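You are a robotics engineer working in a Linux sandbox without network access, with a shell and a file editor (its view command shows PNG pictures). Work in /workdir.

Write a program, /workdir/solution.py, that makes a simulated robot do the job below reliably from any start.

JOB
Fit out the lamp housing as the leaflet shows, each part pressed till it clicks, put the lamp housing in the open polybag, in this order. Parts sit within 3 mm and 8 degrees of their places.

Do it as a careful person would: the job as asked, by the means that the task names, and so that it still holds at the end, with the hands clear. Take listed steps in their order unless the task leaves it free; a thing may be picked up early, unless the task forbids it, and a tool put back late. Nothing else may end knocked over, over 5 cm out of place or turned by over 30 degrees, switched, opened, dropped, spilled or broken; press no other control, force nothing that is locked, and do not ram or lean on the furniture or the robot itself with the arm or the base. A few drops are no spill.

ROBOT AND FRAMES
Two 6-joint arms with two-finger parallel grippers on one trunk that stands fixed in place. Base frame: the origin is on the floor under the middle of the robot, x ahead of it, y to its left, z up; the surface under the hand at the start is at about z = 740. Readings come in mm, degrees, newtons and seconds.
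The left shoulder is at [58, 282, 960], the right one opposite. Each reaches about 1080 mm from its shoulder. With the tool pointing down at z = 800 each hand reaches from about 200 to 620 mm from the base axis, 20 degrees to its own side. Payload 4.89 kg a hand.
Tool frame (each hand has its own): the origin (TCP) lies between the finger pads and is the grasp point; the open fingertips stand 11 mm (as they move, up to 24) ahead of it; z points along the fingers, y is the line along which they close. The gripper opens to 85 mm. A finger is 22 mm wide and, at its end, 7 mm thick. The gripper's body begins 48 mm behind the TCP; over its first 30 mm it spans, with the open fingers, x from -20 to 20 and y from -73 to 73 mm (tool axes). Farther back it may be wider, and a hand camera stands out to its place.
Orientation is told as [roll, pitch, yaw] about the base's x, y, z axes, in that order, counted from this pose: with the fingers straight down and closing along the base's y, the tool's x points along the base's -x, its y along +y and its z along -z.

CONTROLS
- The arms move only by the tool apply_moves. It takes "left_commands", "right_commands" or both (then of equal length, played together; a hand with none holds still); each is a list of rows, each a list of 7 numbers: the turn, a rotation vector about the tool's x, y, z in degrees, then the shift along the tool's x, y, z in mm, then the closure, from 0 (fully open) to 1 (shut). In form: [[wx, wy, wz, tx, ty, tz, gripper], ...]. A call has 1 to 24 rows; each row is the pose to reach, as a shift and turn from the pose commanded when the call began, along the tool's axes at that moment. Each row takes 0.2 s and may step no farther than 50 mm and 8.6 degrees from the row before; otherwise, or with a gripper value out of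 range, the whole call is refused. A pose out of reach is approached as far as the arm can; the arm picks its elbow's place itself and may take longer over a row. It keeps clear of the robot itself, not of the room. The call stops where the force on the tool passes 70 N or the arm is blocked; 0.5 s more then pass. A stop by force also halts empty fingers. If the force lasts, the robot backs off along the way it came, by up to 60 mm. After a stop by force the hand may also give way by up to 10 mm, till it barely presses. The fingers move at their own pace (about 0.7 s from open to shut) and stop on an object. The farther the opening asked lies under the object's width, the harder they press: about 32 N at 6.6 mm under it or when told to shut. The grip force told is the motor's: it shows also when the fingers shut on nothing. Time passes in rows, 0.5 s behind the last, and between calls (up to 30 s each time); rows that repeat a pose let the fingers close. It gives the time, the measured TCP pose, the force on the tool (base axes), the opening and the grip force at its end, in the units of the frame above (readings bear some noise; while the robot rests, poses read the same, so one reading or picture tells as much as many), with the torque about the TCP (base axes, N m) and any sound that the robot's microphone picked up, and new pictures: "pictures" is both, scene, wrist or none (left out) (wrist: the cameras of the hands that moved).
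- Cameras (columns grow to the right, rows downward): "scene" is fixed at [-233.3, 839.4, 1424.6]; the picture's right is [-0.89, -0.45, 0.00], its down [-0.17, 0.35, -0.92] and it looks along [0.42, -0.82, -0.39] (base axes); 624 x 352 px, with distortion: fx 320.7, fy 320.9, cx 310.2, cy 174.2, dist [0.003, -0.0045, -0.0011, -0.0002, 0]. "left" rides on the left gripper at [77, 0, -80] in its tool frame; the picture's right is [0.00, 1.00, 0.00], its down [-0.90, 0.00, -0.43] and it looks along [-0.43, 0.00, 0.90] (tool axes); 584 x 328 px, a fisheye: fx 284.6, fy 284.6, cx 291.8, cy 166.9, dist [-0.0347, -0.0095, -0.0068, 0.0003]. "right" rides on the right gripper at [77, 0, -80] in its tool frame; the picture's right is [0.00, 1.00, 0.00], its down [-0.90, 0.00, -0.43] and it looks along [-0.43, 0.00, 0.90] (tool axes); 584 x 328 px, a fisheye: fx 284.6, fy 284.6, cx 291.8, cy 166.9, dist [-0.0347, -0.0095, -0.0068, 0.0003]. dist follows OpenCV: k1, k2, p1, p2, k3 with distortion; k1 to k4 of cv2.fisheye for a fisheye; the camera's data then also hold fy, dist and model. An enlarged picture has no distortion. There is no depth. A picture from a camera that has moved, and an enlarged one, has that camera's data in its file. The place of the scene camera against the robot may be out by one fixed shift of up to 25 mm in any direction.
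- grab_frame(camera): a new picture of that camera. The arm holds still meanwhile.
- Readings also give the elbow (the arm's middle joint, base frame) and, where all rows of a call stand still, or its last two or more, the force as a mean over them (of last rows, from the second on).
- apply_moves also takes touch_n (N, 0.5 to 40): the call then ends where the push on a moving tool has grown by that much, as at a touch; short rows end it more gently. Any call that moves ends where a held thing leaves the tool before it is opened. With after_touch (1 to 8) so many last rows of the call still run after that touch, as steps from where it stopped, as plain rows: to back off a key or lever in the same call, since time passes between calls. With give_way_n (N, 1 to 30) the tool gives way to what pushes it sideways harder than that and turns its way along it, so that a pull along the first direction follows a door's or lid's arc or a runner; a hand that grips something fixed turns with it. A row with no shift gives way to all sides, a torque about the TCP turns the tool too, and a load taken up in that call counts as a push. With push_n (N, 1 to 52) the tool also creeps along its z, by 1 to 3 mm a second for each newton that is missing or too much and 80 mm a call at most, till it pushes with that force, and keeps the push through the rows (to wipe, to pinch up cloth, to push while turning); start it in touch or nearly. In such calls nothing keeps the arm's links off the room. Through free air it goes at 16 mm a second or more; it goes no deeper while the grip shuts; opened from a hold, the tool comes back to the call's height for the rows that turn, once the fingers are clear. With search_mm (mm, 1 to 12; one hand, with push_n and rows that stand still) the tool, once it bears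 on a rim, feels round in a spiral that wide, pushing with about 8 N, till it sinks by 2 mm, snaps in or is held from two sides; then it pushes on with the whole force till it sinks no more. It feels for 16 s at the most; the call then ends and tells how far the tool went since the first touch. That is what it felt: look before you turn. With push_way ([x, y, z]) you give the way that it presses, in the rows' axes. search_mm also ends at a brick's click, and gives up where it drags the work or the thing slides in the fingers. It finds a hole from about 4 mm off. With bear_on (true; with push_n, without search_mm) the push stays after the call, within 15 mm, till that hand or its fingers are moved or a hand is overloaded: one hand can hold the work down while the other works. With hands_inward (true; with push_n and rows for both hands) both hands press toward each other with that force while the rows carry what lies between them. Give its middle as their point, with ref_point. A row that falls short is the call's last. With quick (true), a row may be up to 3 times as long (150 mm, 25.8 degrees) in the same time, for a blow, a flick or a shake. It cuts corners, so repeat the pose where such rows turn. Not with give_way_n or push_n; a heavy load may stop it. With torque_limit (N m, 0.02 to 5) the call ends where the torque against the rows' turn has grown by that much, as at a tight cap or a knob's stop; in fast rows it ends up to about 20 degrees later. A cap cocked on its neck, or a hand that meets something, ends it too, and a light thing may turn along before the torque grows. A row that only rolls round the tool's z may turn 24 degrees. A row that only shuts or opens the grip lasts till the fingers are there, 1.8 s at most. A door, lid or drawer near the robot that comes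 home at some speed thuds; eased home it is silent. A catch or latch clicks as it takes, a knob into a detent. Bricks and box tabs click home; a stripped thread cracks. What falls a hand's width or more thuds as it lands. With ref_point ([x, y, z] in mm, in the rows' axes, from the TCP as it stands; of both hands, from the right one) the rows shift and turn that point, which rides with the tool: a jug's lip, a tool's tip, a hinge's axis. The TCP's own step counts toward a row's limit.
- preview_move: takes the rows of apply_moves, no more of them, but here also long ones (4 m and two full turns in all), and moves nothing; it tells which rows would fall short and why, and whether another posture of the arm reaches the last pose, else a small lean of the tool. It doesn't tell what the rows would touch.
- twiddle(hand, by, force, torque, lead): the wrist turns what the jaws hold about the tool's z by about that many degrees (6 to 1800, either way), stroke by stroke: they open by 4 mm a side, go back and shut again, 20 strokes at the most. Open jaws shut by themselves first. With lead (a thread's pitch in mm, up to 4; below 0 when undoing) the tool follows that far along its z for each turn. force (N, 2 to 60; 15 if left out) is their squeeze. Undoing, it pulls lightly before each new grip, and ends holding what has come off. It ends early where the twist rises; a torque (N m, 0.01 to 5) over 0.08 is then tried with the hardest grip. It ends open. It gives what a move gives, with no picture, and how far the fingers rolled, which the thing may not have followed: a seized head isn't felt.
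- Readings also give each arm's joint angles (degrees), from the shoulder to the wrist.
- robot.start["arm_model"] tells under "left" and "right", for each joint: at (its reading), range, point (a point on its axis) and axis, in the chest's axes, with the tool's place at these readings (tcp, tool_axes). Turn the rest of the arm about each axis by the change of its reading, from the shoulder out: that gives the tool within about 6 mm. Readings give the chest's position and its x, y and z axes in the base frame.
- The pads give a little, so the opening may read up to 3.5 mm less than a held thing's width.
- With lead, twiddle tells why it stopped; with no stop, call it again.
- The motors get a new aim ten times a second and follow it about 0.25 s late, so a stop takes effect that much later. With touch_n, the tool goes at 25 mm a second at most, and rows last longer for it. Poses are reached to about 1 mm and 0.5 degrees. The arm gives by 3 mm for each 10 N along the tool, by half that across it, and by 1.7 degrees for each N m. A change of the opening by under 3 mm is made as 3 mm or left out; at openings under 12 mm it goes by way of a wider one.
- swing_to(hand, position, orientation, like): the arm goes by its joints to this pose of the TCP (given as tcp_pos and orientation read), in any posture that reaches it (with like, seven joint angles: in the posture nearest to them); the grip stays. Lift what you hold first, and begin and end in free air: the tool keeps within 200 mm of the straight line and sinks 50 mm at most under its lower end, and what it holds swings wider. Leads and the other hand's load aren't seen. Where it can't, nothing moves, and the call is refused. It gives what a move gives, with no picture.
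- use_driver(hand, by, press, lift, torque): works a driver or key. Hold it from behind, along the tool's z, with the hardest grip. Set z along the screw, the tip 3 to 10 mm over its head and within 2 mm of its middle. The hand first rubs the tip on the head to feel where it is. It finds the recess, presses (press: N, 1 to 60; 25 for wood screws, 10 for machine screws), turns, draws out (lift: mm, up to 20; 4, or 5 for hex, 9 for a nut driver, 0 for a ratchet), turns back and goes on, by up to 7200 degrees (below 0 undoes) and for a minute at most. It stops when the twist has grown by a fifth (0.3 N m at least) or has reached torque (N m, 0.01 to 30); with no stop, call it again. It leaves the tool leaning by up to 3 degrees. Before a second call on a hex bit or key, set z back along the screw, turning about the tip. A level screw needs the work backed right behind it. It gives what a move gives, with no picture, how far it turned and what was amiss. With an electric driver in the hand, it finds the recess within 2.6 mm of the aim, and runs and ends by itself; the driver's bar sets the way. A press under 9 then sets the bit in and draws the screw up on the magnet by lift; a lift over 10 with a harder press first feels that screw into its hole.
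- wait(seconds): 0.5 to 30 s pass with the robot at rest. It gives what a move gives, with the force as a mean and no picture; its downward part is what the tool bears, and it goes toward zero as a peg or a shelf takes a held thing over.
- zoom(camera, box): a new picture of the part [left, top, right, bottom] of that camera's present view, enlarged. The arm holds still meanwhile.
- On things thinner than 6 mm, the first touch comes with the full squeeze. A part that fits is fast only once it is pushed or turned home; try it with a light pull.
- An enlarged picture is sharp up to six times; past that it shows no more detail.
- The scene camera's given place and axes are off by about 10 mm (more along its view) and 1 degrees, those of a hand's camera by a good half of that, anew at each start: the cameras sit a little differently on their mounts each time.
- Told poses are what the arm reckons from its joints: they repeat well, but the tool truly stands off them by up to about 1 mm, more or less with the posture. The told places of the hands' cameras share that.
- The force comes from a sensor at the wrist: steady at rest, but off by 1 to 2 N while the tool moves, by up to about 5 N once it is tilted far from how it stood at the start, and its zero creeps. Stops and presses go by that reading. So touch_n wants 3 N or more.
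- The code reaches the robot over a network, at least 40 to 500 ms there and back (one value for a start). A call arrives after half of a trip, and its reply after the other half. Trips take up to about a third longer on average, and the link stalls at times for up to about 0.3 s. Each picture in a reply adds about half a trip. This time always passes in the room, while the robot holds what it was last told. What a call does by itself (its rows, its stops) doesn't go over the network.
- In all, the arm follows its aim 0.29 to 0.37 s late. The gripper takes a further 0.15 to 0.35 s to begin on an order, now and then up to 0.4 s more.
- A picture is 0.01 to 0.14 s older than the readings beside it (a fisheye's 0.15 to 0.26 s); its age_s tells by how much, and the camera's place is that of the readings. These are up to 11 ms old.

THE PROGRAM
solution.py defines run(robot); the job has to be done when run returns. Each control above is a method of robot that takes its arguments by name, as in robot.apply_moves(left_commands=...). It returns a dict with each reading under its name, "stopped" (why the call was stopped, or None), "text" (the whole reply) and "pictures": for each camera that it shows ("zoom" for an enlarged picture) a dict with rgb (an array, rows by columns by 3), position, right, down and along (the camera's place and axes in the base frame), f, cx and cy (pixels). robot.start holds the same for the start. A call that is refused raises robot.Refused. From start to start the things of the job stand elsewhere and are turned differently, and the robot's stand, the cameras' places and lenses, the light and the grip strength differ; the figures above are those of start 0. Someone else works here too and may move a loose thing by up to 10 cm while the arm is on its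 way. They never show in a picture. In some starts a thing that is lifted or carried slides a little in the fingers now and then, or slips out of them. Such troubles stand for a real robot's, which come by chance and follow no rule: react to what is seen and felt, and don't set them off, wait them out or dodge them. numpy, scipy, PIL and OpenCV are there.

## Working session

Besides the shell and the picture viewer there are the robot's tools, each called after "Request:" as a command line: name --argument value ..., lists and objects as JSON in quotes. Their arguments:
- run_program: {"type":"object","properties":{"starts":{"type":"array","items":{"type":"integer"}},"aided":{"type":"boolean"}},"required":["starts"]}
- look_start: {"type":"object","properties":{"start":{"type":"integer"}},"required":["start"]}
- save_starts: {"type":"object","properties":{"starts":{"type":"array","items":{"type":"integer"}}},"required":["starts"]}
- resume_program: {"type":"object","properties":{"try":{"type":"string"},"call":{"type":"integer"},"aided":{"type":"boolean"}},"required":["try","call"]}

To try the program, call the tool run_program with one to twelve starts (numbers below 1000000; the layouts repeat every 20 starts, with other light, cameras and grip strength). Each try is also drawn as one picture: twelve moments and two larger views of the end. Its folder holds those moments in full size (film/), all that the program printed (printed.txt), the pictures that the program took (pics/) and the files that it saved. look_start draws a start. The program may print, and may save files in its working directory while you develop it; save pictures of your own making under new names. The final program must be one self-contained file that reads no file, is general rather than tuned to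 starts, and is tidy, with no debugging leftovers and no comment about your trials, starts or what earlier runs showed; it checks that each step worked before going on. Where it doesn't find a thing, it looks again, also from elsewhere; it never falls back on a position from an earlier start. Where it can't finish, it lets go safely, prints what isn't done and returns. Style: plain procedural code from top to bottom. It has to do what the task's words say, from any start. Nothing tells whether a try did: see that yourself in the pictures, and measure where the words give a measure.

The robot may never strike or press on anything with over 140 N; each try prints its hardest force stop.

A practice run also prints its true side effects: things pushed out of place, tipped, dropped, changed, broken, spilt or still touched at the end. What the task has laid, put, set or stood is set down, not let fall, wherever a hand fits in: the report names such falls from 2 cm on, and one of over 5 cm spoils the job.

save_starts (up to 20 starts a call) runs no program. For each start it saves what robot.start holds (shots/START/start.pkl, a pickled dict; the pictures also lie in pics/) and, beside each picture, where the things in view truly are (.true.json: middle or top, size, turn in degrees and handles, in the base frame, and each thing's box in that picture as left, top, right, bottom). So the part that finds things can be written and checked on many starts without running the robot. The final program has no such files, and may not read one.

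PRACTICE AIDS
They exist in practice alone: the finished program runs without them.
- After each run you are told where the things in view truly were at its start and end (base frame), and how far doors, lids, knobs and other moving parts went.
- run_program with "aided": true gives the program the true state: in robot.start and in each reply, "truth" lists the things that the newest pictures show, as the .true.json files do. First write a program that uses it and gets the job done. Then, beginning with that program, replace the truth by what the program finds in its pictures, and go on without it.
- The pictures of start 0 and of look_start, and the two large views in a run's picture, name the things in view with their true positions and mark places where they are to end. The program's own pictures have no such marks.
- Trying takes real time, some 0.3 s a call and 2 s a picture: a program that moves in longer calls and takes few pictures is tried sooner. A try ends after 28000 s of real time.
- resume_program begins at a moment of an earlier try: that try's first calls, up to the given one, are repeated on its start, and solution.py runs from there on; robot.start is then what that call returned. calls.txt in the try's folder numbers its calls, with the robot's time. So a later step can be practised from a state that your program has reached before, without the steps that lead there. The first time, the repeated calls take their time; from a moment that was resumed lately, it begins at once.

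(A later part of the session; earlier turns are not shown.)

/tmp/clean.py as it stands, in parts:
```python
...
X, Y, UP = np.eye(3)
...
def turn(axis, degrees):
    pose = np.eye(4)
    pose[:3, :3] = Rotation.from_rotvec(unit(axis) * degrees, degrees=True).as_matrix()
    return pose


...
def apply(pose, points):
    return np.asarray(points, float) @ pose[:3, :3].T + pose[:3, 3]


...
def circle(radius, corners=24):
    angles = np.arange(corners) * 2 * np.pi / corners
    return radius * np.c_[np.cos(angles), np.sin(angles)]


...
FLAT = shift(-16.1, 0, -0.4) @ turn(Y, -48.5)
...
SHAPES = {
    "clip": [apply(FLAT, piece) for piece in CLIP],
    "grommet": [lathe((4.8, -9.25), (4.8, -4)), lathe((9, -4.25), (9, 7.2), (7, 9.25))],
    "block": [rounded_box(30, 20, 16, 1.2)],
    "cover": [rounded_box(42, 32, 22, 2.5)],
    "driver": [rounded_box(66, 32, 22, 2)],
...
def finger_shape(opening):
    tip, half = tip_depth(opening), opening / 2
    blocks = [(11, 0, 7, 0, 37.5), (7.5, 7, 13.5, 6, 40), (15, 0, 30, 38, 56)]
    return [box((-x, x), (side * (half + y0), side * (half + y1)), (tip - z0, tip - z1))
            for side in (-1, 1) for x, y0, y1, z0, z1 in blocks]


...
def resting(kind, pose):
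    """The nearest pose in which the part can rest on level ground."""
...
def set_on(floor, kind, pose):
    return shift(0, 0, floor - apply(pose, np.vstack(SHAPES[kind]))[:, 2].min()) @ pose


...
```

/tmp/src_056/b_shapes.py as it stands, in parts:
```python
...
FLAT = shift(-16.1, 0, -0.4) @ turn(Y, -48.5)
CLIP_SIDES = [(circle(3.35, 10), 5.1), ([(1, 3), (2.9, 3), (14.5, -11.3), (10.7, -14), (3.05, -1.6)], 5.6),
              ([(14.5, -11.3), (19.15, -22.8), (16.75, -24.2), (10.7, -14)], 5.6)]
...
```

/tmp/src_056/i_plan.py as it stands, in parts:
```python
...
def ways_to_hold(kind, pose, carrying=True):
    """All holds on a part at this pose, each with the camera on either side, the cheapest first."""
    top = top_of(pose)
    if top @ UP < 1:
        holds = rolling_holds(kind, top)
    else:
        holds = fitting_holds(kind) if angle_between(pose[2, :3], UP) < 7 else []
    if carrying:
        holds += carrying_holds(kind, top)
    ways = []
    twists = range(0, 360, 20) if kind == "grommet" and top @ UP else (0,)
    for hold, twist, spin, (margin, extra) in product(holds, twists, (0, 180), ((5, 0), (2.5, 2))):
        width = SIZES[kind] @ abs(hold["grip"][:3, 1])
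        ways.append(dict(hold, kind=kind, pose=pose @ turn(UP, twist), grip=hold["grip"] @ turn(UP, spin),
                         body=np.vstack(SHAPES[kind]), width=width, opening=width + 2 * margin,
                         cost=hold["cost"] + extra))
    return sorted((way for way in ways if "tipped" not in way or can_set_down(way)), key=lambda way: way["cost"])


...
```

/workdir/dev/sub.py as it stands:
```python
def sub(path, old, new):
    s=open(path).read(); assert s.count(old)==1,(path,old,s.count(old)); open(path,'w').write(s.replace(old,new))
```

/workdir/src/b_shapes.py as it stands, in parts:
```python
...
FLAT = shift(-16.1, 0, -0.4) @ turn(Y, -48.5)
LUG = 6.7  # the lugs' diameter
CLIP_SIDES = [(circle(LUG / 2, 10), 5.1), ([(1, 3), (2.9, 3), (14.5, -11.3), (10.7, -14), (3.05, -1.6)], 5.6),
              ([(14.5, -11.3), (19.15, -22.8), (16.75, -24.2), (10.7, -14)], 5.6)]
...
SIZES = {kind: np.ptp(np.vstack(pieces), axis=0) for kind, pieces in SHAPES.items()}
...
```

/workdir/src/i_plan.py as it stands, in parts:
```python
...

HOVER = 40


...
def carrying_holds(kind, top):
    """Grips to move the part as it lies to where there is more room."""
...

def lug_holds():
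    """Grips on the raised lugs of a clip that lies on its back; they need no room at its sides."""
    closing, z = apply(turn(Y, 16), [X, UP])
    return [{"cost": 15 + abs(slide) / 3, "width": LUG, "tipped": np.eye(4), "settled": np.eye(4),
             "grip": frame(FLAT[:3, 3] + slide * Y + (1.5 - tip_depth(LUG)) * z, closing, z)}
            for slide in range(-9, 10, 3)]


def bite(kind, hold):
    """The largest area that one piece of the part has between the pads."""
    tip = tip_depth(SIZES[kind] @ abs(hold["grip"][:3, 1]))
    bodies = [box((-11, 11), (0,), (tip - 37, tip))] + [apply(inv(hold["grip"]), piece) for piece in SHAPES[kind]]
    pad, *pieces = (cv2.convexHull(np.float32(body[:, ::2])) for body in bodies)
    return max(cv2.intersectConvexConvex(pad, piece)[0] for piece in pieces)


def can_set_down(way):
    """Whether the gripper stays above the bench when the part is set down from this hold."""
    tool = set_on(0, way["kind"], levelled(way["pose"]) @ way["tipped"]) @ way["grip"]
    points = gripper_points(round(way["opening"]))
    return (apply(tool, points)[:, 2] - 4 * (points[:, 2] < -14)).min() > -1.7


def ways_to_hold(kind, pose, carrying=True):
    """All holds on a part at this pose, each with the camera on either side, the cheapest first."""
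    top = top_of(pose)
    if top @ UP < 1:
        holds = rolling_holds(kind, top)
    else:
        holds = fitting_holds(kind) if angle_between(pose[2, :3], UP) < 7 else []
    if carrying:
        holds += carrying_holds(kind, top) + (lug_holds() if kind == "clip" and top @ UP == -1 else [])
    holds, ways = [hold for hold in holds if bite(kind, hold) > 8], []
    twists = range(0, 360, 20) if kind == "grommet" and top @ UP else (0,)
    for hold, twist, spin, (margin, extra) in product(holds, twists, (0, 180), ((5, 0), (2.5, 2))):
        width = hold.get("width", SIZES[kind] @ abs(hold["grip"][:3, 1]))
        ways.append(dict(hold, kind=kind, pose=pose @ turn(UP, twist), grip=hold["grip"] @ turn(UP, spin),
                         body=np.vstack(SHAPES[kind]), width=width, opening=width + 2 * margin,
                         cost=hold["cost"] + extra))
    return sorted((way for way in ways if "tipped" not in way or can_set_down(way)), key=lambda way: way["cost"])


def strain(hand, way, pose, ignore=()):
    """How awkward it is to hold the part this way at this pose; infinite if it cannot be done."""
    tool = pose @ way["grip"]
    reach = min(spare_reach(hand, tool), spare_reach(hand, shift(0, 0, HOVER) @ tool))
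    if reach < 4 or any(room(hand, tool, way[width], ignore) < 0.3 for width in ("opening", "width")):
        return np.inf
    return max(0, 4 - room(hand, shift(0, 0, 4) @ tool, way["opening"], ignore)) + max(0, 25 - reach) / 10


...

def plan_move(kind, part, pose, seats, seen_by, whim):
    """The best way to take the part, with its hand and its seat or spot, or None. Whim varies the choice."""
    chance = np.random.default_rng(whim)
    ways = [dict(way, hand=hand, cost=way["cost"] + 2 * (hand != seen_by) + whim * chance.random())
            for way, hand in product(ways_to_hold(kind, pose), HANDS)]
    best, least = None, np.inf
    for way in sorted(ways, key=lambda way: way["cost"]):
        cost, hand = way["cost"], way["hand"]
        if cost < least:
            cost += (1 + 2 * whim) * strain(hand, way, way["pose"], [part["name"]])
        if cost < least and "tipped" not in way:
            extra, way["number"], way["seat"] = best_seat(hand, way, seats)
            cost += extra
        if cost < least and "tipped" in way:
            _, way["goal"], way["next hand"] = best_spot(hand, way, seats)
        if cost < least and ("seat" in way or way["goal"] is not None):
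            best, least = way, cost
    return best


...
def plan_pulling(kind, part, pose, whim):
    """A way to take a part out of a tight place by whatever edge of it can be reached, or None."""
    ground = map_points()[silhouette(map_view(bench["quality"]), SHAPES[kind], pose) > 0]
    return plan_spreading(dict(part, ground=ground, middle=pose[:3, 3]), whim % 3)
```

```bash
cd /workdir; cat src/j_search.py src/k_hands.py
```

```text
# ---------------------------------------------------------------- looking around

# Where each hand looks to map the bench: the offset from the housing, the distance and the elevation.
TILES = [("right", 0, -290, 430, 88), ("right", 120, -30, 430, 72), ("right", -120, -30, 430, 80),
         ("left", -90, 150, 400, 80), ("left", 120, 150, 400, 72),
         ("left", 120, 400, 400, 72), ("left", -90, 400, 400, 80)]
# The distance, azimuth and elevation of the views of the housing that show how a camera sits on its mount.
MOUNT_VIEWS = [(250, 0, 64), (180, 75, 60), (180, -75, 60), (180, 0, 46), (200, 20, 85)]


def find_housing(robot):
    """Finds the housing roughly, as the one large white disc on the bench."""
    for hand, x, y in (("right", 660, 0), ("left", 660, 120), ("right", 600, -200), ("left", 600, 300)):
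        view = look(robot, hand, np.array([x, y, TABLE]), 1000, 480, 0, 76)
        cool, _, light = log_colours(view).transpose(2, 0, 1)
        white = light + 1.5 * cool
        white = np.where(fingers_in(view), 0, white - np.median(white))
        likeness, pose = match(view, white, DISC, shift(x, y, TABLE + 50), 260)
        if likeness > 0.7:
            for name in ("housing", "nest"):
                note(name, shift(pose[:2, 3], TABLE + HOUSING_HEIGHT))
            return True
    return False


def photograph_bench(robot, swing=0):
    return [look(robot, hand, np.array([*(things["housing"][:2, 3] + (x, y)), TABLE]), 240, distance, swing, elevation)
            for hand, x, y, distance, elevation in TILES]


def photograph_under_housing(robot):
    places = apply(things["housing"], box((-72, 72), (0,), (7 - HOUSING_HEIGHT,)))
    return [look(robot, nearest_hand(place), place, 110, 220, 0, 56, True) for place in places]


def map_bench(views):
    """Draws the map and finds the leaflet, the bag and the rack. Returns whether all three were seen."""
    for hand in HANDS:
        colours = np.vstack([log_colours(view)[::4, ::4].reshape(-1, 3) for view in views if view["hand"] == hand])
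        cameras[hand]["bench hue"] = np.median(colours[colours[:, 0] < np.percentile(colours[:, 0], 55), :2], axis=0)
    for name, find in (("leaflet", find_leaflet), ("bag", find_bag), ("rack", find_rack)):
        things.pop(name, None)
        new_map(views)
        likeness, pose = find(views)
        if likeness < 0.55:
            return False
        note(name, pose)
    read_map()
    return True


def calibrate(robot, hand):
    """Learns the camera's true mount and the housing's exact pose. Returns whether that worked."""
    views = []
    for swing in (0, 15, -15):
        views += [look(robot, hand, things["housing"][:3, 3], 85, distance, azimuth + swing, elevation)
                  for distance, azimuth, elevation in MOUNT_VIEWS]
        guesses = [match_deck(views[-1], things["housing"], 25, range(middle - 15, middle + 15, 3))
                   for middle in range(0, 180, 30)]
        for (_, guess), twist in product(sorted(guesses, key=lambda entry: -entry[0])[:4], (0, 180)):
            pose = solve_mount(views, guess @ turn(UP, twist))
            if pose is not None:
                note("housing", pose)
                note("nest", pose)
                return True
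    return False


def survey(robot):
    """Finds everything on the bench. Returns whether that worked."""
    add_obstacle("unseen", [box((500, 1600), (-700, 800), (0, 265))], shift(0, 0, TABLE))
    if not find_housing(robot):
        return False
    add_obstacle("unseen", [box((100, 900), (-700, 800), (0, 265))], shift(things["housing"][:2, 3], TABLE))
    for swing in (0, 20, -20):
        views = photograph_bench(robot, swing)
        if map_bench(views):
            del obstacles["unseen"]
            return all(calibrate(robot, hand) for hand in HANDS) and map_bench(views)
    return False


def nearest_hand(point):
    return min(HANDS, key=lambda hand: norm(point - arm_base(hand)))


def likeliest_part(kind, search):
    """The entry of the map that is most likely a part of this kind, or None."""
    def misfit(part):
        doubts = sum(norm(part["middle"] - place) < 20 for place in search["doubts"])
        away = 0 if search["near"] is None else min(0.5, norm(part["middle"] - search["near"]) / 300)
        return 2 * part["misfits"][kind] - min(part["misfits"].values()) + 0.5 * doubts + away

    part = min(bench["parts"], key=misfit, default=None)
    return part if part and misfit(part) < 1.3 + 0.6 * search["surveys"] else None


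def oddest_part(search):
    """The entry of the map that looks least like a single part, or None; those near the last sighting come first."""
    def oddness(part):
        away = 0 if search["last"] is None else min(0.6, norm(part["middle"] - search["last"]) / 300)
        tries = sum(norm(part["middle"] - place) < 25 for place in search["spread"])
        return min(*part["misfits"].values(), 0.8) + min(part["ragged"], 0.3) - away - 0.25 * tries

    return max(bench["parts"], key=oddness, default=None)


def look_down(robot, hand, place):
    """Renews the map around a place."""
    draw_map([look(robot, hand, place, 170, 300, 0, 86)])
    read_map()


def find_part(robot, kind, search):
    """Looks for a part of this kind: first from above, then closely. Returns its entry in the map and its pose."""
    if search["near"] is None:
        part = likeliest_part(kind, search)
        if part is None:
            search["surveys"] += 1
            draw_map(photograph_bench(robot, 20 * (search["surveys"] % 3 - 1)) + photograph_under_housing(robot))
            read_map()
            return None, None
        search.update(near=part["middle"], hand=nearest_hand(part["middle"]))
    hand = search["hand"]
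    look_down(robot, hand, search["near"])
    part = likeliest_part(kind, search)
    if part is None or norm(part["middle"] - search["near"]) > 130:
        search["near"] = None
        return None, None
    swing = 30 * (len(search["doubts"]) % 3)
    views = [marked(look(robot, hand, part["middle"], 55, 180, azimuth + swing, elevation, True), kind)
             for azimuth, elevation in ((0, 86), (-55, 56), (55, 56))]
    if (abs(apply(inv(things["rack"]), part["middle"])) < (57, 100, 50)).all():
        rack_views = [marked(view, "rack") for view in views]
        note("rack", fit_outline(rack_views, BOARD, things["rack"], (2, 1.5, 1, 1), SLIDING))
    score, pose = find_pose(kind, views, part)
    if score < (0.7 if kind == "clip" else 0.82):
        search["doubts"].append(part["middle"])
        return None, None
    search.update(near=part["middle"], last=part["middle"])
    return part, pose


def still_there(robot, hand, kind, pose):
    view = marked(photograph(robot, hand, pose[:3, 3], 55), kind)
    likeness = view["like"][silhouette(view, SHAPES[kind], pose) > 0]
    return np.sum(likeness < 0.3) <= 0.3 * np.sum(likeness >= 0)


def look_at_housing(robot, hand):
    """Measures the housing's pose anew, as it can slide on its nest. Returns whether that worked."""
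    housing = things["housing"]
    pose = measure_housing([photograph(robot, hand, housing[:3, 3], 100)], housing)
    for azimuth, twist in ((0, 9), (40, 21), (-40, 60), (20, 60)):
        if pose is None:
            view = look(robot, hand, housing[:3, 3], 100, 230, azimuth, 68)
            pose = measure_housing([view], match_deck(view, housing, 30, range(-twist, twist + 1, 3))[1])
    if pose is not None:
        note("housing", pose)
    return pose is not None


def driver_on_deck(view):
    """The places of the deck that a loose driver covers, told by its stripe."""
    blue = ramp(tones(view)[..., 0], 0.6, 1)
    likeness, pose = match(view, blue, STRIPE, things["housing"] @ shift(0, 0, 24), 60, range(-88, 90, 4))
    return apply(pose, box(range(17, 50), range(-33, 34), (0,))) if likeness > 0.6 else []


def blot_on_deck(view, kind):
    """The places of the largest patch on the deck that has the colour of this kind of part, and is no fitting."""
    plane, (x, y) = things["housing"] @ shift(0, 0, 5), plane_points(70, 70, 1)
    dark_fittings = FITTINGS + fitted["clip"] + fitted["grommet"]
    known = grown(silhouette(view, dark_fittings, things["housing"]), 13) | fingers_in(view)
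    known |= grown(silhouette(view, HOUSING[:1], things["housing"]) == 0, 13)
    deck = flatten(view, np.uint8(known), plane, 70, 70, 1) == 0
    colours = flatten(view, tones(view), plane, 70, 70, 1)
    cool, _, light = (colours - np.median(colours[deck], axis=0)).transpose(2, 0, 1)
    odd = {"block": abs(cool) > 0.2, "cover": grown(shrunk(deck & (light < -0.18), 15), 15)}.get(kind, light < -0.55)
    odd = shrunk(grown(deck & odd, 7), 7)
    _, labels, stats, _ = cv2.connectedComponentsWithStats(np.uint8(grown(shrunk(odd, 5), 5)))
    inside = labels == 1 + np.argmax([*stats[1:, cv2.CC_STAT_AREA], 0])
    return apply(plane, np.c_[x[inside], y[inside], 0 * x[inside]])


def view_of_deck(robot, hand):
    look_at_housing(robot, hand)
    return look(robot, hand, things["housing"][:3, 3], 100, 260, 0, 88)


def clip_in_seat(robot, hand, seat):
    """Whether a clip lies in this seat, told by its dark blade over the flange."""
    view = view_of_deck(robot, hand)
    blade = silhouette(view, SHAPES["clip"][-2:], things["housing"] @ seat) > 0
    deck = silhouette(view, HOUSING[1:2], things["housing"]) > 0
    return np.median(brightness(view)[blade & ~deck]) < np.median(brightness(view)[deck]) - 0.72


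def stray_on_housing(robot, kind):
    """Where a loose part of this kind lies on the housing, as a list of places, or None."""
    view = view_of_deck(robot, nearest_hand(things["housing"][:3, 3]))
    places = driver_on_deck(view) if kind == "driver" else blot_on_deck(view, kind)
    return places if len(places) > 110 else None


def search_for_housing(robot, hand, swing):
    """Finds the fitted housing around its last known place, at any height and tilt. Returns whether that worked."""
    def housing_in(view):
        return dict(view, like=np.float32(np.where(fingers_in(view), np.nan, looks_like("housing", tones(view)))))

    set_jaws(robot, hand, 85)
    guess = shift(things["housing"][:2, 3], TABLE + 30)
    view = housing_in(look(robot, hand, guess[:3, 3], 260, 400, swing, 86))
    pose = shift(0, 0, 30) @ match(view, np.nan_to_num(view["like"]), DISC, guess, 170)[1]
    note("housing", pose)
    views = [housing_in(look(robot, hand, pose[:3, 3], 125, 260, azimuth + swing, elevation))
             for azimuth, elevation in ((0, 86), (-55, 62), (55, 62))]
    pieces = HOUSING[:2] + [apply(SEATS[kind][0], SHAPES[kind][0]) for kind in ("cover", "driver")]
    pose = fit_outline(views, pieces, pose, np.geomspace(25, 2, 40), FREE[:5])
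    view = max(views, key=lambda view: unit(view["told"][:3, 3] - pose[:3, 3]) @ pose[:3, 2])
    stripe = match(view, tones(view)[..., 0].copy(), STRIPE, pose @ shift(0, 0, 22), 6, range(0, 360, 2))[1]
    pose = measure_housing(views, frame(pose[:3, 3], stripe[:3, 1], stripe[:3, 2]), FREE)
    if pose is not None:
        note("housing", pose)
    return pose is not None


# ---------------------------------------------------------------- taking, setting down and pressing home

def is_held(hand, width):
    return abs(readings[hand + "_opening"] - width) < 4 and readings[hand + "_opening"] > 1.5


def let_go(robot, hand, opening):
    set_jaws(robot, hand, opening)
    loads.pop(hand, None)
    rise(robot, hand, HOVER)


def side_step(way):
    """The level step that brings the fingers and the part out from under the housing's flange; mostly none."""
    tool, middle = way["pose"] @ way["grip"], things["housing"][:3, 3]
    outward = unit(np.cross(tool[:3, 1], UP))
    outward *= 1 if outward @ (tool[:3, 3] - middle) > 0 else -1
    points = np.vstack([apply(tool, gripper_points(round(way["opening"]))),
                        apply(way["pose"], way["body"])])
    points = points[points[:, 2] < TABLE + 32] - middle
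    free = [step for step in range(0, 60, 4) if (norm((points + step * outward)[:, :2], axis=1) > 89).all()]
    return shift(min(free, default=60) * outward)


def take(robot, way):
    """Grips the part and lifts it. Returns whether it is held; the way's grip is then the one really made."""
    hand, goal, known = way["hand"], way["pose"] @ way["grip"], "kind" in way
    set_jaws(robot, hand, way["opening"])
    aside = side_step(way)
    if go_to(robot, hand, shift(0, 0, HOVER) @ aside @ goal):
        return False
    if known and not still_there(robot, hand, way["kind"], way["pose"]):
        return False
    if not lower(robot, hand, aside @ goal, 14, 3):
        lower(robot, hand, goal, 0)
    missed = (inv(goal) @ tool_pose(hand))[:3, 3]
    if norm(missed) < (2.8 if known else 10):
        set_jaws(robot, hand, 0)
    if "seat" not in way:
        way["width"] = readings[hand + "_opening"]
    if jaws[hand] == 0 and is_held(hand, way["width"]):
        way["grip"] = way["grip"] @ shift(missed[0], 0, missed[2])
        loads[hand] = apply(inv(way["grip"]), way["body"])
    else:
        set_jaws(robot, hand, way["opening"])
    clear = shift(0, 0, max(3, height_over(hand, goal))) @ aside @ goal
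    move(robot, hand, clear, shift(0, 0, HOVER) @ clear, stride=12)
    return hand in loads


def set_down(robot, way, pose):
    """Lowers the held part at this pose until it or a finger touches the bench, and lets go."""
    hand, goal = way["hand"], pose @ way["grip"]
    if is_held(hand, way["width"]):
        go_to(robot, hand, shift(0, 0, HOVER) @ goal)
    if is_held(hand, way["width"]):
        lower(robot, hand, goal, 12, -8)
    let_go(robot, hand, way["opening"] + 4)


def push_of(hand):
    return readings[hand + "_wrist_force"][2]


def clicked():
    return clicks[-1:] == [True]


def feel_seat(robot, way, offset):
    """Sinks toward the seat, aiming this far off, until the part meets something.

    Returns how high over the seat that is, and the force read before.
    """
    hand, top = way["hand"], 23 if way["kind"] == "cover" else 15
    goal = things["housing"] @ shift(offset, 0) @ way["seat"] @ way["grip"]
    move(robot, hand, shift(0, 0, top) @ goal, stride=12, rest=3)
    unloaded = push_of(hand)
    for height in range(top - 2, -4, -2):
        move(robot, hand, shift(0, 0, height) @ goal, rest=2)
        if push_of(hand) - unloaded > 3 or clicked() or not is_held(hand, way["width"]):
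            break
    return height_over(hand, goal), unloaded


def press(robot, hand, unloaded, depth):
    """Presses straight down by this depth at most, a little harder each time, until the part clicks; then eases off."""
    down, start = tool_pose(hand)[:3, :3].T @ -UP, tool_pose(hand)
    for _ in range(20):
        if clicked() or push_of(hand) - unloaded > 34 or height_over(hand, start) < -depth:
            break
        play(robot, hand, [shift(1.5 * down)] * 2)
    play(robot, hand, [shift(-max(0, push_of(hand) - unloaded) / 3.6 * down)] * 2)


def snap_in(robot, way, unloaded, depth):
    """Presses the part till it clicks and opens the fingers; grips and presses it anew if it pops out again."""
    hand = way["hand"]
    for _ in range(3):
        press(robot, hand, unloaded, depth)
        if clicks:
            set_jaws(robot, hand, way["width"] + 9)
        if clicked() or not clicks:
            return
        clicks.clear()
        set_jaws(robot, hand, 0)


def press_home(robot, way):
    """Carries the held part to its seat and presses it in. Returns whether it clicked; if not, it is lifted again."""
    hand, contacts = way["hand"], {}
    go_to(robot, hand, shift(0, 0, 55) @ things["housing"] @ way["seat"] @ way["grip"] @ shift(-40, 0, 0))
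    if not is_held(hand, way["width"]) or not look_at_housing(robot, hand):
        return False
    go_to(robot, hand, shift(0, 0, HOVER) @ things["housing"] @ way["seat"] @ way["grip"])
    clicks.clear()
    # A high contact means the rim, or a part that has slid in the fingers: feel around, then take the lowest.
    for offset in ((0, 0), (1, 0), (-1, 0), (0, 1), (0, -1), None):
        height, unloaded = feel_seat(robot, way, offset or min(contacts, key=contacts.get))
        contacts[offset] = height
        if not is_held(hand, way["width"]):
            break
        if clicked() or height < (3.2 if offset else 12.5):
            snap_in(robot, way, unloaded, height + 3.5)
            break
    if clicked():
        del loads[hand]
    rise(robot, hand, 50)
    return clicked()
```

```bash
cd /workdir; cat src/l_job.py src/h_parts.py; cat dev/load.py dev/t67.py dev/t65.py build.sh
```

```text
# ---------------------------------------------------------------- the job

OVER_RIM = 202  # the height of the TCP over the table at which the housing clears the bag's rim
TAB_SLIDE = 19  # how far the tab can slide down between the fingers and still be held


def spread_out(robot, search, turn_number):
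    """Moves something out of the oddest patch of the map, in case the part sought lies against another there."""
    part = oddest_part(search)
    if part:
        hand = nearest_hand(part["middle"])
        look_down(robot, hand, part["middle"])
        search["last"] = part["middle"]
        part = oddest_part(search)
    if part:
        search["spread"].append(part["middle"])
    way = part and plan_spreading(part, turn_number % 3)
    if way and take(robot, way):
        set_down(robot, way, way["goal"])
        look_down(robot, way["hand"], way["goal"][:3, 3])
    if way:
        look_down(robot, way["hand"], part["middle"])
    search.update(near=None, last=None if turn_number % 3 == 0 else search["last"])


def clear_housing(robot, kind, search, whim):
    """Moves a part that has fallen onto the housing, if there is one, to the bench."""
    places = stray_on_housing(robot, kind)
    if places is None:
        return
    # The fingertips stay above the pockets' rims; a clip may lie lower than these, and the cover over the block.
    floors = {"clip": (-2, 3.5), "cover": (3.5, 15.5)}.get(kind, (3.5,))
    add_obstacle("housing", sum(fitted.values(), HOUSING_CLOSELY), things["housing"])
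    ways = (plan_spreading({"name": None, "middle": places.mean(0), "ground": places,
                            "floor": things["housing"][2, 3] + floor}, whim % 3) for floor in floors)
    way = min(filter(None, ways), key=lambda way: round(way["cost"], 1), default=None)
    note("housing", things["housing"])
    if way and take(robot, way):
        set_down(robot, way, way["goal"])
        search.update(near=way["goal"][:3, 3], last=way["goal"][:3, 3], hand=nearest_hand(way["goal"][:3, 3]))


def retake_clip(robot, way):
    """Takes a clip up again if it has dropped into its seat. Returns whether it is held once more."""
    hand = way["hand"]
    if way["kind"] != "clip" or is_held(hand, way["width"]):
        return False
    let_go(robot, hand, way["opening"])
    if not clip_in_seat(robot, hand, way["seat"]):
        return False
    return take(robot, dict(way, pose=shift(0, 0, 1.5) @ things["housing"] @ way["seat"]))


def fit_part(robot, kind, seats):
    """Fits a part of this kind into one of the free seats and strikes that seat off. Returns whether it is in."""
    search = {"near": None, "last": None, "hand": None, "doubts": [], "spread": [], "surveys": 0}
    misses = failures = setbacks = 0
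    for _ in range(40):
        if misses + failures > setbacks:
            setbacks = misses + failures
            clear_housing(robot, kind, search, setbacks)
        part, pose = find_part(robot, kind, search)
        way = part and (plan_move(kind, part, pose, seats, search["hand"], failures)
                        or plan_pulling(kind, part, pose, setbacks))
        if way is None:
            misses += 1
            if part:
                search["doubts"].append(part["middle"])
            if misses % 3 == 0:
                spread_out(robot, search, misses // 3)
            continue
        if way["hand"] != search["hand"]:
            search["hand"] = way["hand"]
            continue
        if not take(robot, way):
            failures += 1
            continue
        wipe_from_map(part)
        if "seat" in way:
            if press_home(robot, way) or (retake_clip(robot, way) and press_home(robot, way)):
                del seats[way["number"]]
                fitted[kind].extend(apply(way["seat"], piece) for piece in SHAPES[kind])
                return True
            failures += 1
            way.update(tipped=np.eye(4), settled=np.eye(4))
            _, way["goal"], way["next hand"] = best_spot(way["hand"], way, seats)
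        set_down(robot, way, way["pose"] if way["goal"] is None else way["goal"])
        left_at = np.array([*tool_pose(way["hand"])[:2, 3], TABLE])
        search.update(near=left_at, last=left_at, hand=way.get("next hand", way["hand"]))
    return False


def lift_housing(robot, hand):
    """Grips the housing's tab and lifts it a little. Returns whether it is held."""
    goal = things["housing"] @ TAB_GRIP
    set_jaws(robot, hand, 16)
    go_to(robot, hand, goal @ shift(0, 0, -HOVER))
    for gap in (20, 0):
        if move(robot, hand, goal @ shift(0, 0, -gap), stride=2.5, touch_n=3.5):
            break
    if norm(tool_pose(hand)[:3, 3] - goal[:3, 3]) > 5:
        return False
    set_jaws(robot, hand, 0)
    return is_held(hand, TAB_THICKNESS) and not rise(robot, hand, 15)


def stand_housing(robot, hand, place):
    """Carries the housing over the bag's rim and lowers it at this pose. Returns whether it stands there."""
    start = shift(tool_pose(hand)[:3, 3]) @ turn(Y, 180)
    goal = place @ TAB_GRIP
    if not move(robot, hand, raised(start, OVER_RIM), raised(goal, OVER_RIM), stride=18, rest=2):
        lower(robot, hand, goal, 30, -8)
    return is_held(hand, TAB_THICKNESS) and height_over(hand, goal) < TAB_SLIDE


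def carry_housing(robot, hand):
    """Sets the housing down in the bag, or failing that back on its nest. Returns whether it was set in the bag."""
    arrived = False
    if lift_housing(robot, hand):
        place = shift(things["bag"][:2, 3], TABLE + 40.5)
        arrived = stand_housing(robot, hand, place)
        if not arrived and is_held(hand, TAB_THICKNESS):
            stand_housing(robot, hand, things["nest"])
        note("housing", place if arrived else shift((tool_pose(hand) @ inv(TAB_GRIP))[:2, 3], things["nest"][2, 3]))
    set_jaws(robot, hand, 16)
    move(robot, hand, tool_pose(hand) @ shift(0, 0, -HOVER), stride=12)
    move(robot, hand, raised(tool_pose(hand), OVER_RIM + 20), stride=20)
    return arrived


def in_bag():
    x, y, z = apply(inv(things["bag"]), things["housing"][:3, 3])
    return max(abs(x), abs(y)) < 32 and z < 50 and angle_between(things["housing"][:3, 2], UP) < 6


def bag_housing(robot):
    """Puts the housing in the bag. Returns whether it is seen to stand there."""
    hand, set_in = nearest_hand(things["bag"][:3, 3]), False
    for attempt in range(8):
        swing = (0, 20, -20)[attempt % 3]
        stands_level = attempt == 0 or set_in
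        if not (stands_level and look_at_housing(robot, hand)) and not search_for_housing(robot, hand, swing):
            continue
        likeness, pose = find_bag([look(robot, hand, things["bag"][:3, 3], 240, 430, swing, 88)])
        if likeness > 0.55:
            note("bag", pose)
        if set_in and in_bag():
            return True
        set_in = carry_housing(robot, hand)
    return False


def put_down_anything(robot, hand):
    if jaws[hand] == 0:
        lower(robot, hand, shift(0, 0, TABLE - tool_pose(hand)[2, 3]) @ tool_pose(hand), 0)
        let_go(robot, hand, min(85, readings[hand + "_opening"] + 12))


def run(robot):
    begin(robot)
    parts = ["clip", "clip", "grommet", "block", "cover", "driver"]
    seats = {kind: dict(enumerate(places)) for kind, places in SEATS.items()}
    fitted.update({kind: [] for kind in SEATS})
    bagged = False
    try:
        if survey(robot):
            while parts and fit_part(robot, parts[0], seats[parts[0]]):
                parts.pop(0)
        bagged = not parts and bag_housing(robot)
    except robot.Refused as refusal:
        print("The robot refused a call:", refusal)
    for hand in HANDS:
        put_down_anything(robot, hand)
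        park(robot, hand)
    if not bagged:
        print("Not done:", ", ".join([f"fitting the {kind}" for kind in parts] + ["bagging the housing"]))
# ---------------------------------------------------------------- the exact pose of a loose part

def top_of(pose):
    """The axis of a part that points up most nearly, in its own frame."""
    axis = np.argmax(abs(pose[2, :3]))
    return np.sign(pose[2, axis]) * np.eye(3)[axis]


def levelled(pose, top=None):
    """The pose, turned by the least that points this axis of the part up; by default the one most nearly up."""
    top = pose[:3, :3] @ (top_of(pose) if top is None else top)
    upright = turn(np.cross(top, UP) + 1e-12, angle_between(top, UP))
    return shift(pose[:3, 3]) @ upright @ shift(-pose[:3, 3]) @ pose


def resting(kind, pose):
    """The nearest pose in which the part can rest on level ground."""
    tops = [top_of(pose)]
    if kind == "clip" and tops[0] @ UP == -1:
        tops = [unit((0.05, 0, -1)), unit((-0.19, 0, -1))]
    if kind == "grommet":
        tops = [apply(turn(Y, tilt), UP) for tilt in GROMMET_TILTS]
    return levelled(pose, max(tops, key=lambda top: top @ pose[2, :3]))


def set_on(floor, kind, pose):
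    return shift(0, 0, floor - apply(pose, np.vstack(SHAPES[kind]))[:, 2].min()) @ pose


def ways_to_lie(kind):
    if kind == "clip":
        return [turn(UP, swing) @ turn(X, roll) for roll in (90, 270, 0, 180) for swing in range(0, 360, 30)]
    if kind == "grommet":
        return [turn(UP, swing) @ turn(Y, -tilt) for tilt in GROMMET_TILTS
                for swing in (range(0, 360, 40) if tilt % 180 else (0,))]
    return [turn(UP, swing) @ rest for rest in (np.eye(4), turn(X, 90), turn(Y, 90)) for swing in range(0, 180, 30)]


def top_face(kind, view, pose):
    """The tones on the top face of a box at this pose, without its rounded border."""
    length, width, height = SIZES[kind]
    return flatten(view, tones(view), pose @ shift(0, 0, height / 2), length / 2 - 1.5, width / 2 - 1.5, 0.5)


def pattern_on(kind, face):
    """Over 1 if the face shows the driver's blue stripe, the block's light strips or the cover's hollow."""
    cool, _, light = face.transpose(2, 0, 1)
    if kind == "driver":
        return np.ptp(cool.mean(0)) / 0.35
    if kind == "block":
        return np.ptp(np.percentile(cool[4:-4, 4:-4], (15, 85))) / 0.4
    return np.ptp(np.percentile(light[3:-3, 3:-3], (3, 97))) / 0.45


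def right_way_round(kind, views, pose):
    """Tells apart the poses of a box that have one outline, by what the best seen of its broad faces shows."""
    view, pose = max(product(views, (pose, pose @ turn(X, 180))),
                     key=lambda pair: unit(pair[0]["told"][:3, 3] - pose[:3, 3]) @ pair[1][:3, 2])
    face = top_face(kind, view, pose)
    if (pattern_on(kind, face) > 1) == (kind == "cover"):
        return pose @ turn(X, 180)
    stripe_behind = kind == "driver" and np.argmax(face[..., 0].mean(0)) > face.shape[1] / 2
    return pose @ turn(UP, 180 * stripe_behind)


def settled_fit(kind, views, part, guess):
    """The exact fit near the guess as (merit, agreement, pose); one that rests on the floor has more merit."""
    pieces = SHAPES[kind]
    loose = fit_outline(views, pieces, guess, (3, 2, 2, 1, 1, 0.7, 0.7))
    if kind == "grommet":
        loose = loose @ turn(UP, heading(loose[2, :3]))
    rest = fit_outline(views, pieces, set_on(part["floor"], kind, resting(kind, loose)), (2, 1, 0.7, 0.7), SLIDING)
    sunk = (set_on(TABLE, kind, loose) - loose)[2, 3] > 2
    fits = [(0.03 if part["crowded"] else 0.1, rest)] + [(0, loose)] * (not sunk)
    scores = [agreement(views, pieces, pose) for _, pose in fits]
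    return max(((score + bonus, score, pose) for score, (bonus, pose) in zip(scores, fits)), key=lambda fit: fit[0])


def find_pose(kind, views, part):
    """The pose of the part that best explains the views, and how well it does."""
    pieces, free = SHAPES[kind], FREE if kind == "clip" else SLIDING
    guesses = [set_on(part["floor"], kind, shift(part["middle"]) @ lie) for lie in ways_to_lie(kind)]
    guesses = [fit_outline(views, pieces, guess, (7, 6, 5, 4, 2), free) for guess in guesses]
    guesses.sort(key=lambda guess: -agreement(views, pieces, guess))
    _, score, pose = max((settled_fit(kind, views, part, guess) for guess in guesses[:6]), key=lambda fit: fit[0])
    pose = max(pose, set_on(TABLE, kind, pose), key=lambda option: option[2, 3])
    return score, pose if kind in ("clip", "grommet") else right_way_round(kind, views, pose)


import sys,pickle,subprocess,importlib.util,numpy as np,cv2,glob
subprocess.run('cat /workdir/src/[a-z]_*.py > /tmp/clean.py',shell=True)
spec=importlib.util.spec_from_file_location('S','/tmp/clean.py');S=importlib.util.module_from_spec(spec);spec.loader.exec_module(S)
np.set_printoptions(precision=1,suppress=True)
def load(d):
    L=pickle.load(open(d+'/log.pkl','rb'))
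    restore(L['snap']); return L
def restore(snap):
    S.things.clear(); S.things.update(snap['things']); S.cameras.update(snap['cameras']); S.obstacles.clear()
    for k,v in snap['obstacles'].items(): S.obstacles[k]=[S.ConvexHull(p) for p in v]
def view(L,n): return dict(L['views'][n],rgb=cv2.imdecode(L['views'][n]['rgb'],1))
# layout 11: the roomiest holds on the clip beside the board
import sys; sys.path.insert(0,'/workdir/dev')
from load import *
from numpy.linalg import inv
for f in sorted(glob.glob('/workdir/runs/0[4-6]*_start*')):
    if int(f.split('start')[1])%20!=11 or f[-11:-8] in('062','063','064','065','066'): continue
    try: L=pickle.load(open(f+'/log.pkl','rb'))
    except Exception: continue
    ev=[e for e in L['events'] if e[0]=='pose' and e[1]=='clip' and np.linalg.norm(e[5][:2,3]-(563,389))<4]
    if not ev: continue
    _,kind,ns,part,sc,P,snap=ev[0]; restore(snap); R=S.things['rack']
    P=max(P,S.set_on(S.TABLE,kind,P),key=lambda p:p[2,3])
    vs=[S.marked(view(L,n),'rack') for n in ns]; out=[]
    for Q in (R,S.fit_outline(vs,S.BOARD,R,(2,1.5,1,1),S.SLIDING)):
        S.note('rack',Q); res=[]
        for w in S.ways_to_hold(kind,P):
            T=w['pose']@w['grip']
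            if S.spare_reach('left',T)<4: continue
            r=min(S.room('left',T,w[k],[part['name']]) for k in ('opening','width'))
            if r>-1: res.append((round(r,1),round(w['cost'],1),round(S.angle_between(T[:3,2],-S.UP)),round(w['opening']-w['width']),round(S.bite(kind,w))))
        out.append(sorted(set(res),reverse=True)[:3])
    print(f[-12:],P[:3,3],str(out).replace('np.float64',''))
# replan all logged clip poses near the rack or on their backs, with the refitted rack
import sys; sys.path.insert(0,'/workdir/dev')
from load import *
from numpy.linalg import inv
for f in sorted(glob.glob('/workdir/runs/05[156]_start*')):
    L=pickle.load(open(f+'/log.pkl','rb')); seen=[]
    for _,kind,ns,part,sc,P,snap in [e for e in L['events'] if e[0]=='pose']:
        restore(snap); R=S.things['rack']; at=S.apply(inv(R),part['middle'])
        near=(abs(at)<(57,100,50)).all()
        if not near or any(np.linalg.norm(at-s)<2 for s in seen): continue
        seen.append(at)
        S.bench.update({k:(np.float32(v) if k in('tones','quality') else v) for k,v in L['bench'].items()}); keep=dict(S.obstacles); S.bench.pop('parts',None); S.read_map()
        S.obstacles.clear(); S.obstacles.update(keep)
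        vs=[S.marked(view(L,n),'rack') for n in ns]
        S.note('rack',S.fit_outline(vs,S.BOARD,R,(2,1.5,1,1),S.SLIDING))
        w=S.plan_move(kind,part,P,dict(enumerate(S.SEATS[kind])),'left',0)
        if w is None: print(f[-12:],kind,at[:2].round(),P[2,:3],'NONE'); continue
        T=w['pose']@w['grip']
        print(f[-12:],kind,at[:2].round(),P[2,:3],'cost %.1f tilt %.0f open %.0f+%.0f bite %.0f'%(w['cost'],S.angle_between(T[:3,2],-S.UP),w['width'],w['opening']-w['width'],S.bite(kind,w)),'room %.1f %.1f'%tuple(S.room(w['hand'],S.shift(0,0,h)@T,w['opening'],[part['name']]) for h in (0,4)),flush=True)
#!/bin/sh
# sh build.sh -> traced dev build; sh build.sh final -> clean; sh build.sh chaos 'MODE="tumble";SEED=0;DROPS={...}'
cd /workdir
if [ "$1" = final ]; then cat src/[a-z]_*.py > solution.py; else cat src/[a-z]_*.py dev/trace.py > solution.py; fi
if [ "$1" = chaos ]; then echo "$2" >> solution.py; cat dev/chaos.py >> solution.py; fi
python3 -m py_compile solution.py && wc -l solution.py
```

```bash
cd /workdir; cat > dev/t69.py <<'E'
import sys; sys.path.insert(0,'/workdir/dev')
from load import *
from numpy.linalg import inv
for tl in (-8,3):
  P=S.set_on(0,'clip',S.resting('clip',S.turn(S.X,180)@S.turn(S.Y,tl)))
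  print('pose',P[2],'lug',S.apply(P,S.FLAT[:3,3]))
  for h in S.lug_holds()[3:4]:
    T=P@h['grip']
    w=dict(h,kind='clip',pose=P,opening=S.LUG+10)
    print('tool z',T[:3,2]*10,'y',T[:3,1]*10,'bite',S.bite('clip',h),'set',S.can_set_down(w),S.can_set_down(dict(w,opening=S.LUG+5)))
im=np.full((330,640,3),255,np.uint8); px=lambda p:np.int32(np.c_[330+9*p[:,0],300-9*p[:,2]])
for o,c in ((S.LUG+5,(225,225,225)),(S.LUG,(170,170,170))):
    for piece in S.finger_shape(o): cv2.fillConvexPoly(im,cv2.convexHull(px(S.apply(T,piece))),c)
for piece in S.SHAPES['clip']: cv2.fillConvexPoly(im,cv2.convexHull(px(S.apply(P,piece))),(0,0,0))
cv2.line(im,(0,300),(640,300),(0,0,255)); cv2.imwrite('/workdir/v/m.png',im)
E
python3 dev/t69.py
```

```text
pose [-0.2 -0.  -1.   3.3] lug [-15.7  -0.    6.7]
tool z [  0.9   0.  -10. ] y [10.   0.   0.9] bite 5.420603275299072 set True True
pose [ 0.  -0.  -1.   4.6] lug [-16.1  -0.    4.2]
tool z [ 3.2  0.  -9.5] y [9.5 0.  3.2] bite 5.420603275299072 set True True
```

View /workdir/v/m.png

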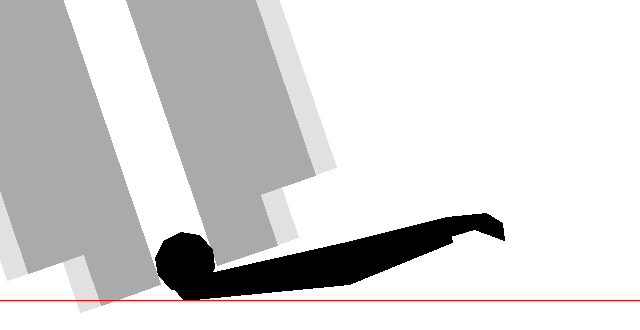

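```bash
cd /workdir; cat dev/sub.py; python3 - <<'E'
import sys; sys.path.insert(0,'dev')
from sub import sub
s=open('src/i_plan.py').read()
a=s.index('def lug_holds'); b=s.index('def bite')
open('src/i_plan.py','w').write(s[:a]+s[b:])
sub('src/i_plan.py','holds += carrying_holds(kind, top) + (lug_holds() if kind == "clip" and top @ UP == -1 else [])','holds += carrying_holds(kind, top)')
sub('src/i_plan.py','width = hold.get("width", SIZES[kind] @ abs(hold["grip"][:3, 1]))','width = SIZES[kind] @ abs(hold["grip"][:3, 1])')
sub('src/b_shapes.py','''LUG = 6.7  # the lugs' diameter\n''','')
sub('src/b_shapes.py','circle(LUG / 2, 10)','circle(3.35, 10)')
E
grep -n LUG src/*.py; diff -r /tmp/src_056 src; time python3 dev/t67.py
```

```text
def sub(path, old, new):
    s=open(path).read(); assert s.count(old)==1,(path,old,s.count(old)); open(path,'w').write(s.replace(old,new))
diff -r /tmp/src_056/h_parts.py src/h_parts.py
85a86
>     pose = max(pose, set_on(TABLE, kind, pose), key=lambda option: option[2, 3])
diff -r /tmp/src_056/i_plan.py src/i_plan.py
60a61,68
> def bite(kind, hold):
>     """The largest area that one piece of the part has between the pads."""
>     tip = tip_depth(SIZES[kind] @ abs(hold["grip"][:3, 1]))
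>     bodies = [box((-11, 11), (0,), (tip - 37, tip))] + [apply(inv(hold["grip"]), piece) for piece in SHAPES[kind]]
>     pad, *pieces = (cv2.convexHull(np.float32(body[:, ::2])) for body in bodies)
>     return max(cv2.intersectConvexConvex(pad, piece)[0] for piece in pieces)
> 
> 
77c85
<     ways = []
---
>     holds, ways = [hold for hold in holds if bite(kind, hold) > 8], []
diff -r /tmp/src_056/j_search.py src/j_search.py
132a133,135
>     if (abs(apply(inv(things["rack"]), part["middle"])) < (57, 100, 50)).all():
>         rack_views = [marked(view, "rack") for view in views]
>         note("rack", fit_outline(rack_views, BOARD, things["rack"], (2, 1.5, 1, 1), SLIDING))
diff -r /tmp/src_056/l_job.py src/l_job.py
3a4
> TAB_SLIDE = 19  # how far the tab can slide down between the fingers and still be held
112c113
<     return is_held(hand, TAB_THICKNESS) and height_over(hand, goal) < 10
---
>     return is_held(hand, TAB_THICKNESS) and height_over(hand, goal) < TAB_SLIDE
041_start111 [562.2 388.1 743.3] [[((0.8), (22.5), 51, 5, 25), ((0.5), (19.0), 34, 5, 14), ((0.5), (17.8), 34, 5, 30)], [((0.2), (22.5), 51, 5, 25), ((-0.1), (20.0), 36, 5, 19), ((-0.1), (17.8), 34, 5, 30)]]
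043_start131 [562.2 389.5 743.4] [[((1.1), (19.0), 34, 5, 14), ((1.0), (20.0), 36, 5, 19), ((0.9), (17.8), 34, 5, 30)], [((0.2), (22.5), 51, 5, 25), ((-0.1), (17.8), 34, 5, 30), ((-0.1), (17.8), 16, 5, 21)]]
046_start151 [562.7 388.7 743.4] [[((0.8), (22.5), 50, 5, 25), ((0.6), (17.8), 35, 5, 30), ((0.5), (19.0), 35, 5, 14)], [((0.3), (22.5), 50, 5, 25), ((0.0), (17.8), 35, 5, 30), ((-0.0), (17.8), 15, 5, 21)]]
051_start171 [562.5 389.6 743.3] [[((2.1), (19.0), 36, 5, 14), ((2.0), (20.0), 34, 5, 19), ((1.9), (22.5), 49, 5, 25)], [((0.7), (22.5), 49, 5, 25), ((0.4), (20.0), 34, 5, 19), ((0.4), (17.8), 36, 5, 30)]]
055_start191 [562.6 389.4 743.3] [[((1.5), (19.0), 36, 5, 14), ((1.5), (17.8), 36, 5, 30), ((1.4), (20.0), 34, 5, 19)], [((0.6), (22.5), 49, 5, 25), ((0.4), (20.0), 34, 5, 19), ((0.4), (17.8), 14, 5, 21)]]
057_start211 [561.5 389.1 743.4] [[((0.4), (22.5), 51, 5, 25), ((0.1), (17.8), 35, 5, 30), ((-0.1), (19.0), 35, 5, 14)], [((0.3), (22.5), 51, 5, 25), ((0.1), (17.8), 35, 5, 30), ((-0.1), (19.0), 35, 5, 14)]]
059_start231 [563.2 388.9 743.3] [[((0.4), (22.5), 49, 5, 25), ((0.4), (20.0), 34, 5, 19), ((0.1), (20.0), 56, 5, 26)], [((0.4), (20.0), 34, 5, 19), ((0.3), (22.5), 49, 5, 25), ((0.1), (20.0), 56, 5, 26)]]
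/060_start11 [562.8 390.4 743.4] [[((0.2), (22.5), 51, 5, 25), ((-0.1), (17.8), 34, 5, 30), ((-0.1), (17.8), 16, 5, 21)], [((0.2), (22.5), 51, 5, 25), ((-0.1), (17.8), 34, 5, 30), ((-0.1), (17.8), 16, 5, 21)]]
/061_start11 [562.7 390.4 743.4] [[((0.2), (22.5), 50, 5, 25), ((-0.1), (20.0), 35, 5, 19), ((-0.1), (17.8), 35, 5, 30)], [((0.2), (22.5), 50, 5, 25), ((-0.1), (20.0), 35, 5, 19), ((-0.1), (17.8), 35, 5, 30)]]
real	0m24.342s
user	0m23.759s
sys	0m0.528s
```

```bash
cd /workdir; python3 - <<'E'
import sys; sys.path.insert(0,'dev')
from sub import sub
p='src/i_plan.py'
sub(p,'def strain(hand, way, pose, ignore=()):','def strain(hand, way, pose, ignore=(), gap=GAP):')
sub(p,'way[width], ignore) < 0.3 for','way[width], ignore) < gap for')
sub(p,'HOVER = 40\n','HOVER = 40  # how far over a part the fingers wait\nGAP = 0.3   # the least room that the fingers should have\n')
sub(p,'def plan_move(kind, part, pose, seats, seen_by, whim):','def plan_move(kind, part, pose, seats, seen_by, whim, gap):')
sub(p,'strain(hand, way, way["pose"], [part["name"]])\n        if cost < least and "tipped" not in way','strain(hand, way, way["pose"], [part["name"]], gap)\n        if cost < least and "tipped" not in way')
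s=open(p).read().rstrip('\n')+'''


def plan_taking(kind, part, pose, seats, seen_by, whim, setbacks):
    """A way to take the part: with room if there is any, else grazing what stands beside it, else by an edge."""
    for gap in (GAP, -0.3, -1) if setbacks % 4 < 3 else (GAP,):
        way = plan_move(kind, part, pose, seats, seen_by, whim, gap)
        if way:
            return way
    return plan_pulling(kind, part, pose, setbacks)


'''
open(p,'w').write(s)
sub('src/l_job.py','''        way = part and (plan_move(kind, part, pose, seats, search["hand"], failures)
                        or plan_pulling(kind, part, pose, setbacks))
''','''        way = part and plan_taking(kind, part, pose, seats, search["hand"], failures, setbacks)
''')
E
grep -n "plan_move\|plan_pulling" -A6 dev/trace.py dev/chaos.py | head -60; sh build.sh; cat dev/chaos.py
```

```text
dev/trace.py:54:@wrap('plan_move')
dev/trace.py-55-def _(old,*a):
dev/trace.py-56-    w=old(*a)
dev/trace.py-57-    if w is None: say('NO PLAN')
dev/trace.py-58-    else: say('plan','%s cost %.1f close %s tilt %.0f open +%.0f %s'%(w['hand'],w['cost'],'xyz'[np.argmax(abs(w['grip'][:3,1]))],angle_between((w['pose']@w['grip'])[:3,2],-UP),w['opening']-w['width'],'SEAT %d'%w['number'] if 'seat' in w else 'roll %.0f to %s next %s'%(norm(rotation_vector(w['tipped'])),w['goal'][:2,3].round(),w['next hand'])))
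dev/trace.py-59-    return w
dev/trace.py-60-@wrap('still_there')
1810 solution.py


# ======== dev chaos: drop parts on purpose
CHAOS={'left':dict(DROPS),'rng':None}
@wrap('take')
def _(old,robot,way):
    ok=old(robot,way)
    if CHAOS['rng'] is None: CHAOS['rng']=np.random.default_rng(int(abs(robot.start['left_tcp_pos'][0])*10+robot.start['right_tcp_pos'][2]*10)+SEED)
    CHAOS['armed']=ok and CHAOS['left'].get(way.get('kind'),0)>0 and 'seat' in way; CHAOS['way']=way
    return ok
@wrap('travel')
def _(old,robot,hand,goal,rest=1):
    if not (CHAOS.get('armed') and hand in loads): return old(robot,hand,goal,rest)
    CHAOS['armed']=False; way=CHAOS['way']; rng=CHAOS['rng']; CHAOS['left'][way['kind']]-=1
    if MODE=='tumble':
        P=tool_pose(hand); Q=P@turn(Y,rng.choice([-1,1])*rng.uniform(30,50))
        if spare_reach(hand,Q)<0: Q=P@inv(inv(P)@Q)
        move(robot,hand,shift(0,0,rng.uniform(30,60))@P); move(robot,hand,shift(0,0,tool_pose(hand)[2,3]-P[2,3])@Q)
    elif MODE=='cluster':
        n=bench['parts'][rng.integers(len(bench['parts']))]; edge=map_points()[grown(n['inside'],7)&~grown(n['inside'],5)]; e=edge[rng.integers(len(edge))]
        P=tool_pose(hand); c=apply(P,loads[hand].mean(0)); low=apply(P,np.vstack([loads[hand],gripper_points(85)]))[:,2].min()
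        old(robot,hand,shift(e[:2]-c[:2],n['floor']+26-low)@P,2); say('CHAOS beside',min(n['misfits'],key=n['misfits'].get),n['middle'][:2].round())
    elif MODE=='deck':
        P=goal; c=apply(P,loads[hand].mean(0)); a=rng.uniform(0,6.28); e=things['housing'][:2,3]+65*rng.random()**.5*np.array([np.cos(a),np.sin(a)])
        old(robot,hand,shift(e-c[:2],10)@P,2); P=tool_pose(hand); low=apply(P,np.vstack([loads[hand],gripper_points(85)]))[:,2].min(); move(robot,hand,shift(0,0,things['housing'][2,3]+27-low)@P)
    else:
        old(robot,hand,shift(*rng.uniform(-40,40,2),rng.uniform(0,15))@goal,rest)
    set_jaws(robot,hand,85); set_jaws(robot,hand,0); say('CHAOS drop',way['kind'],tool_pose(hand)[:3,3]); return 'left the tool'
```

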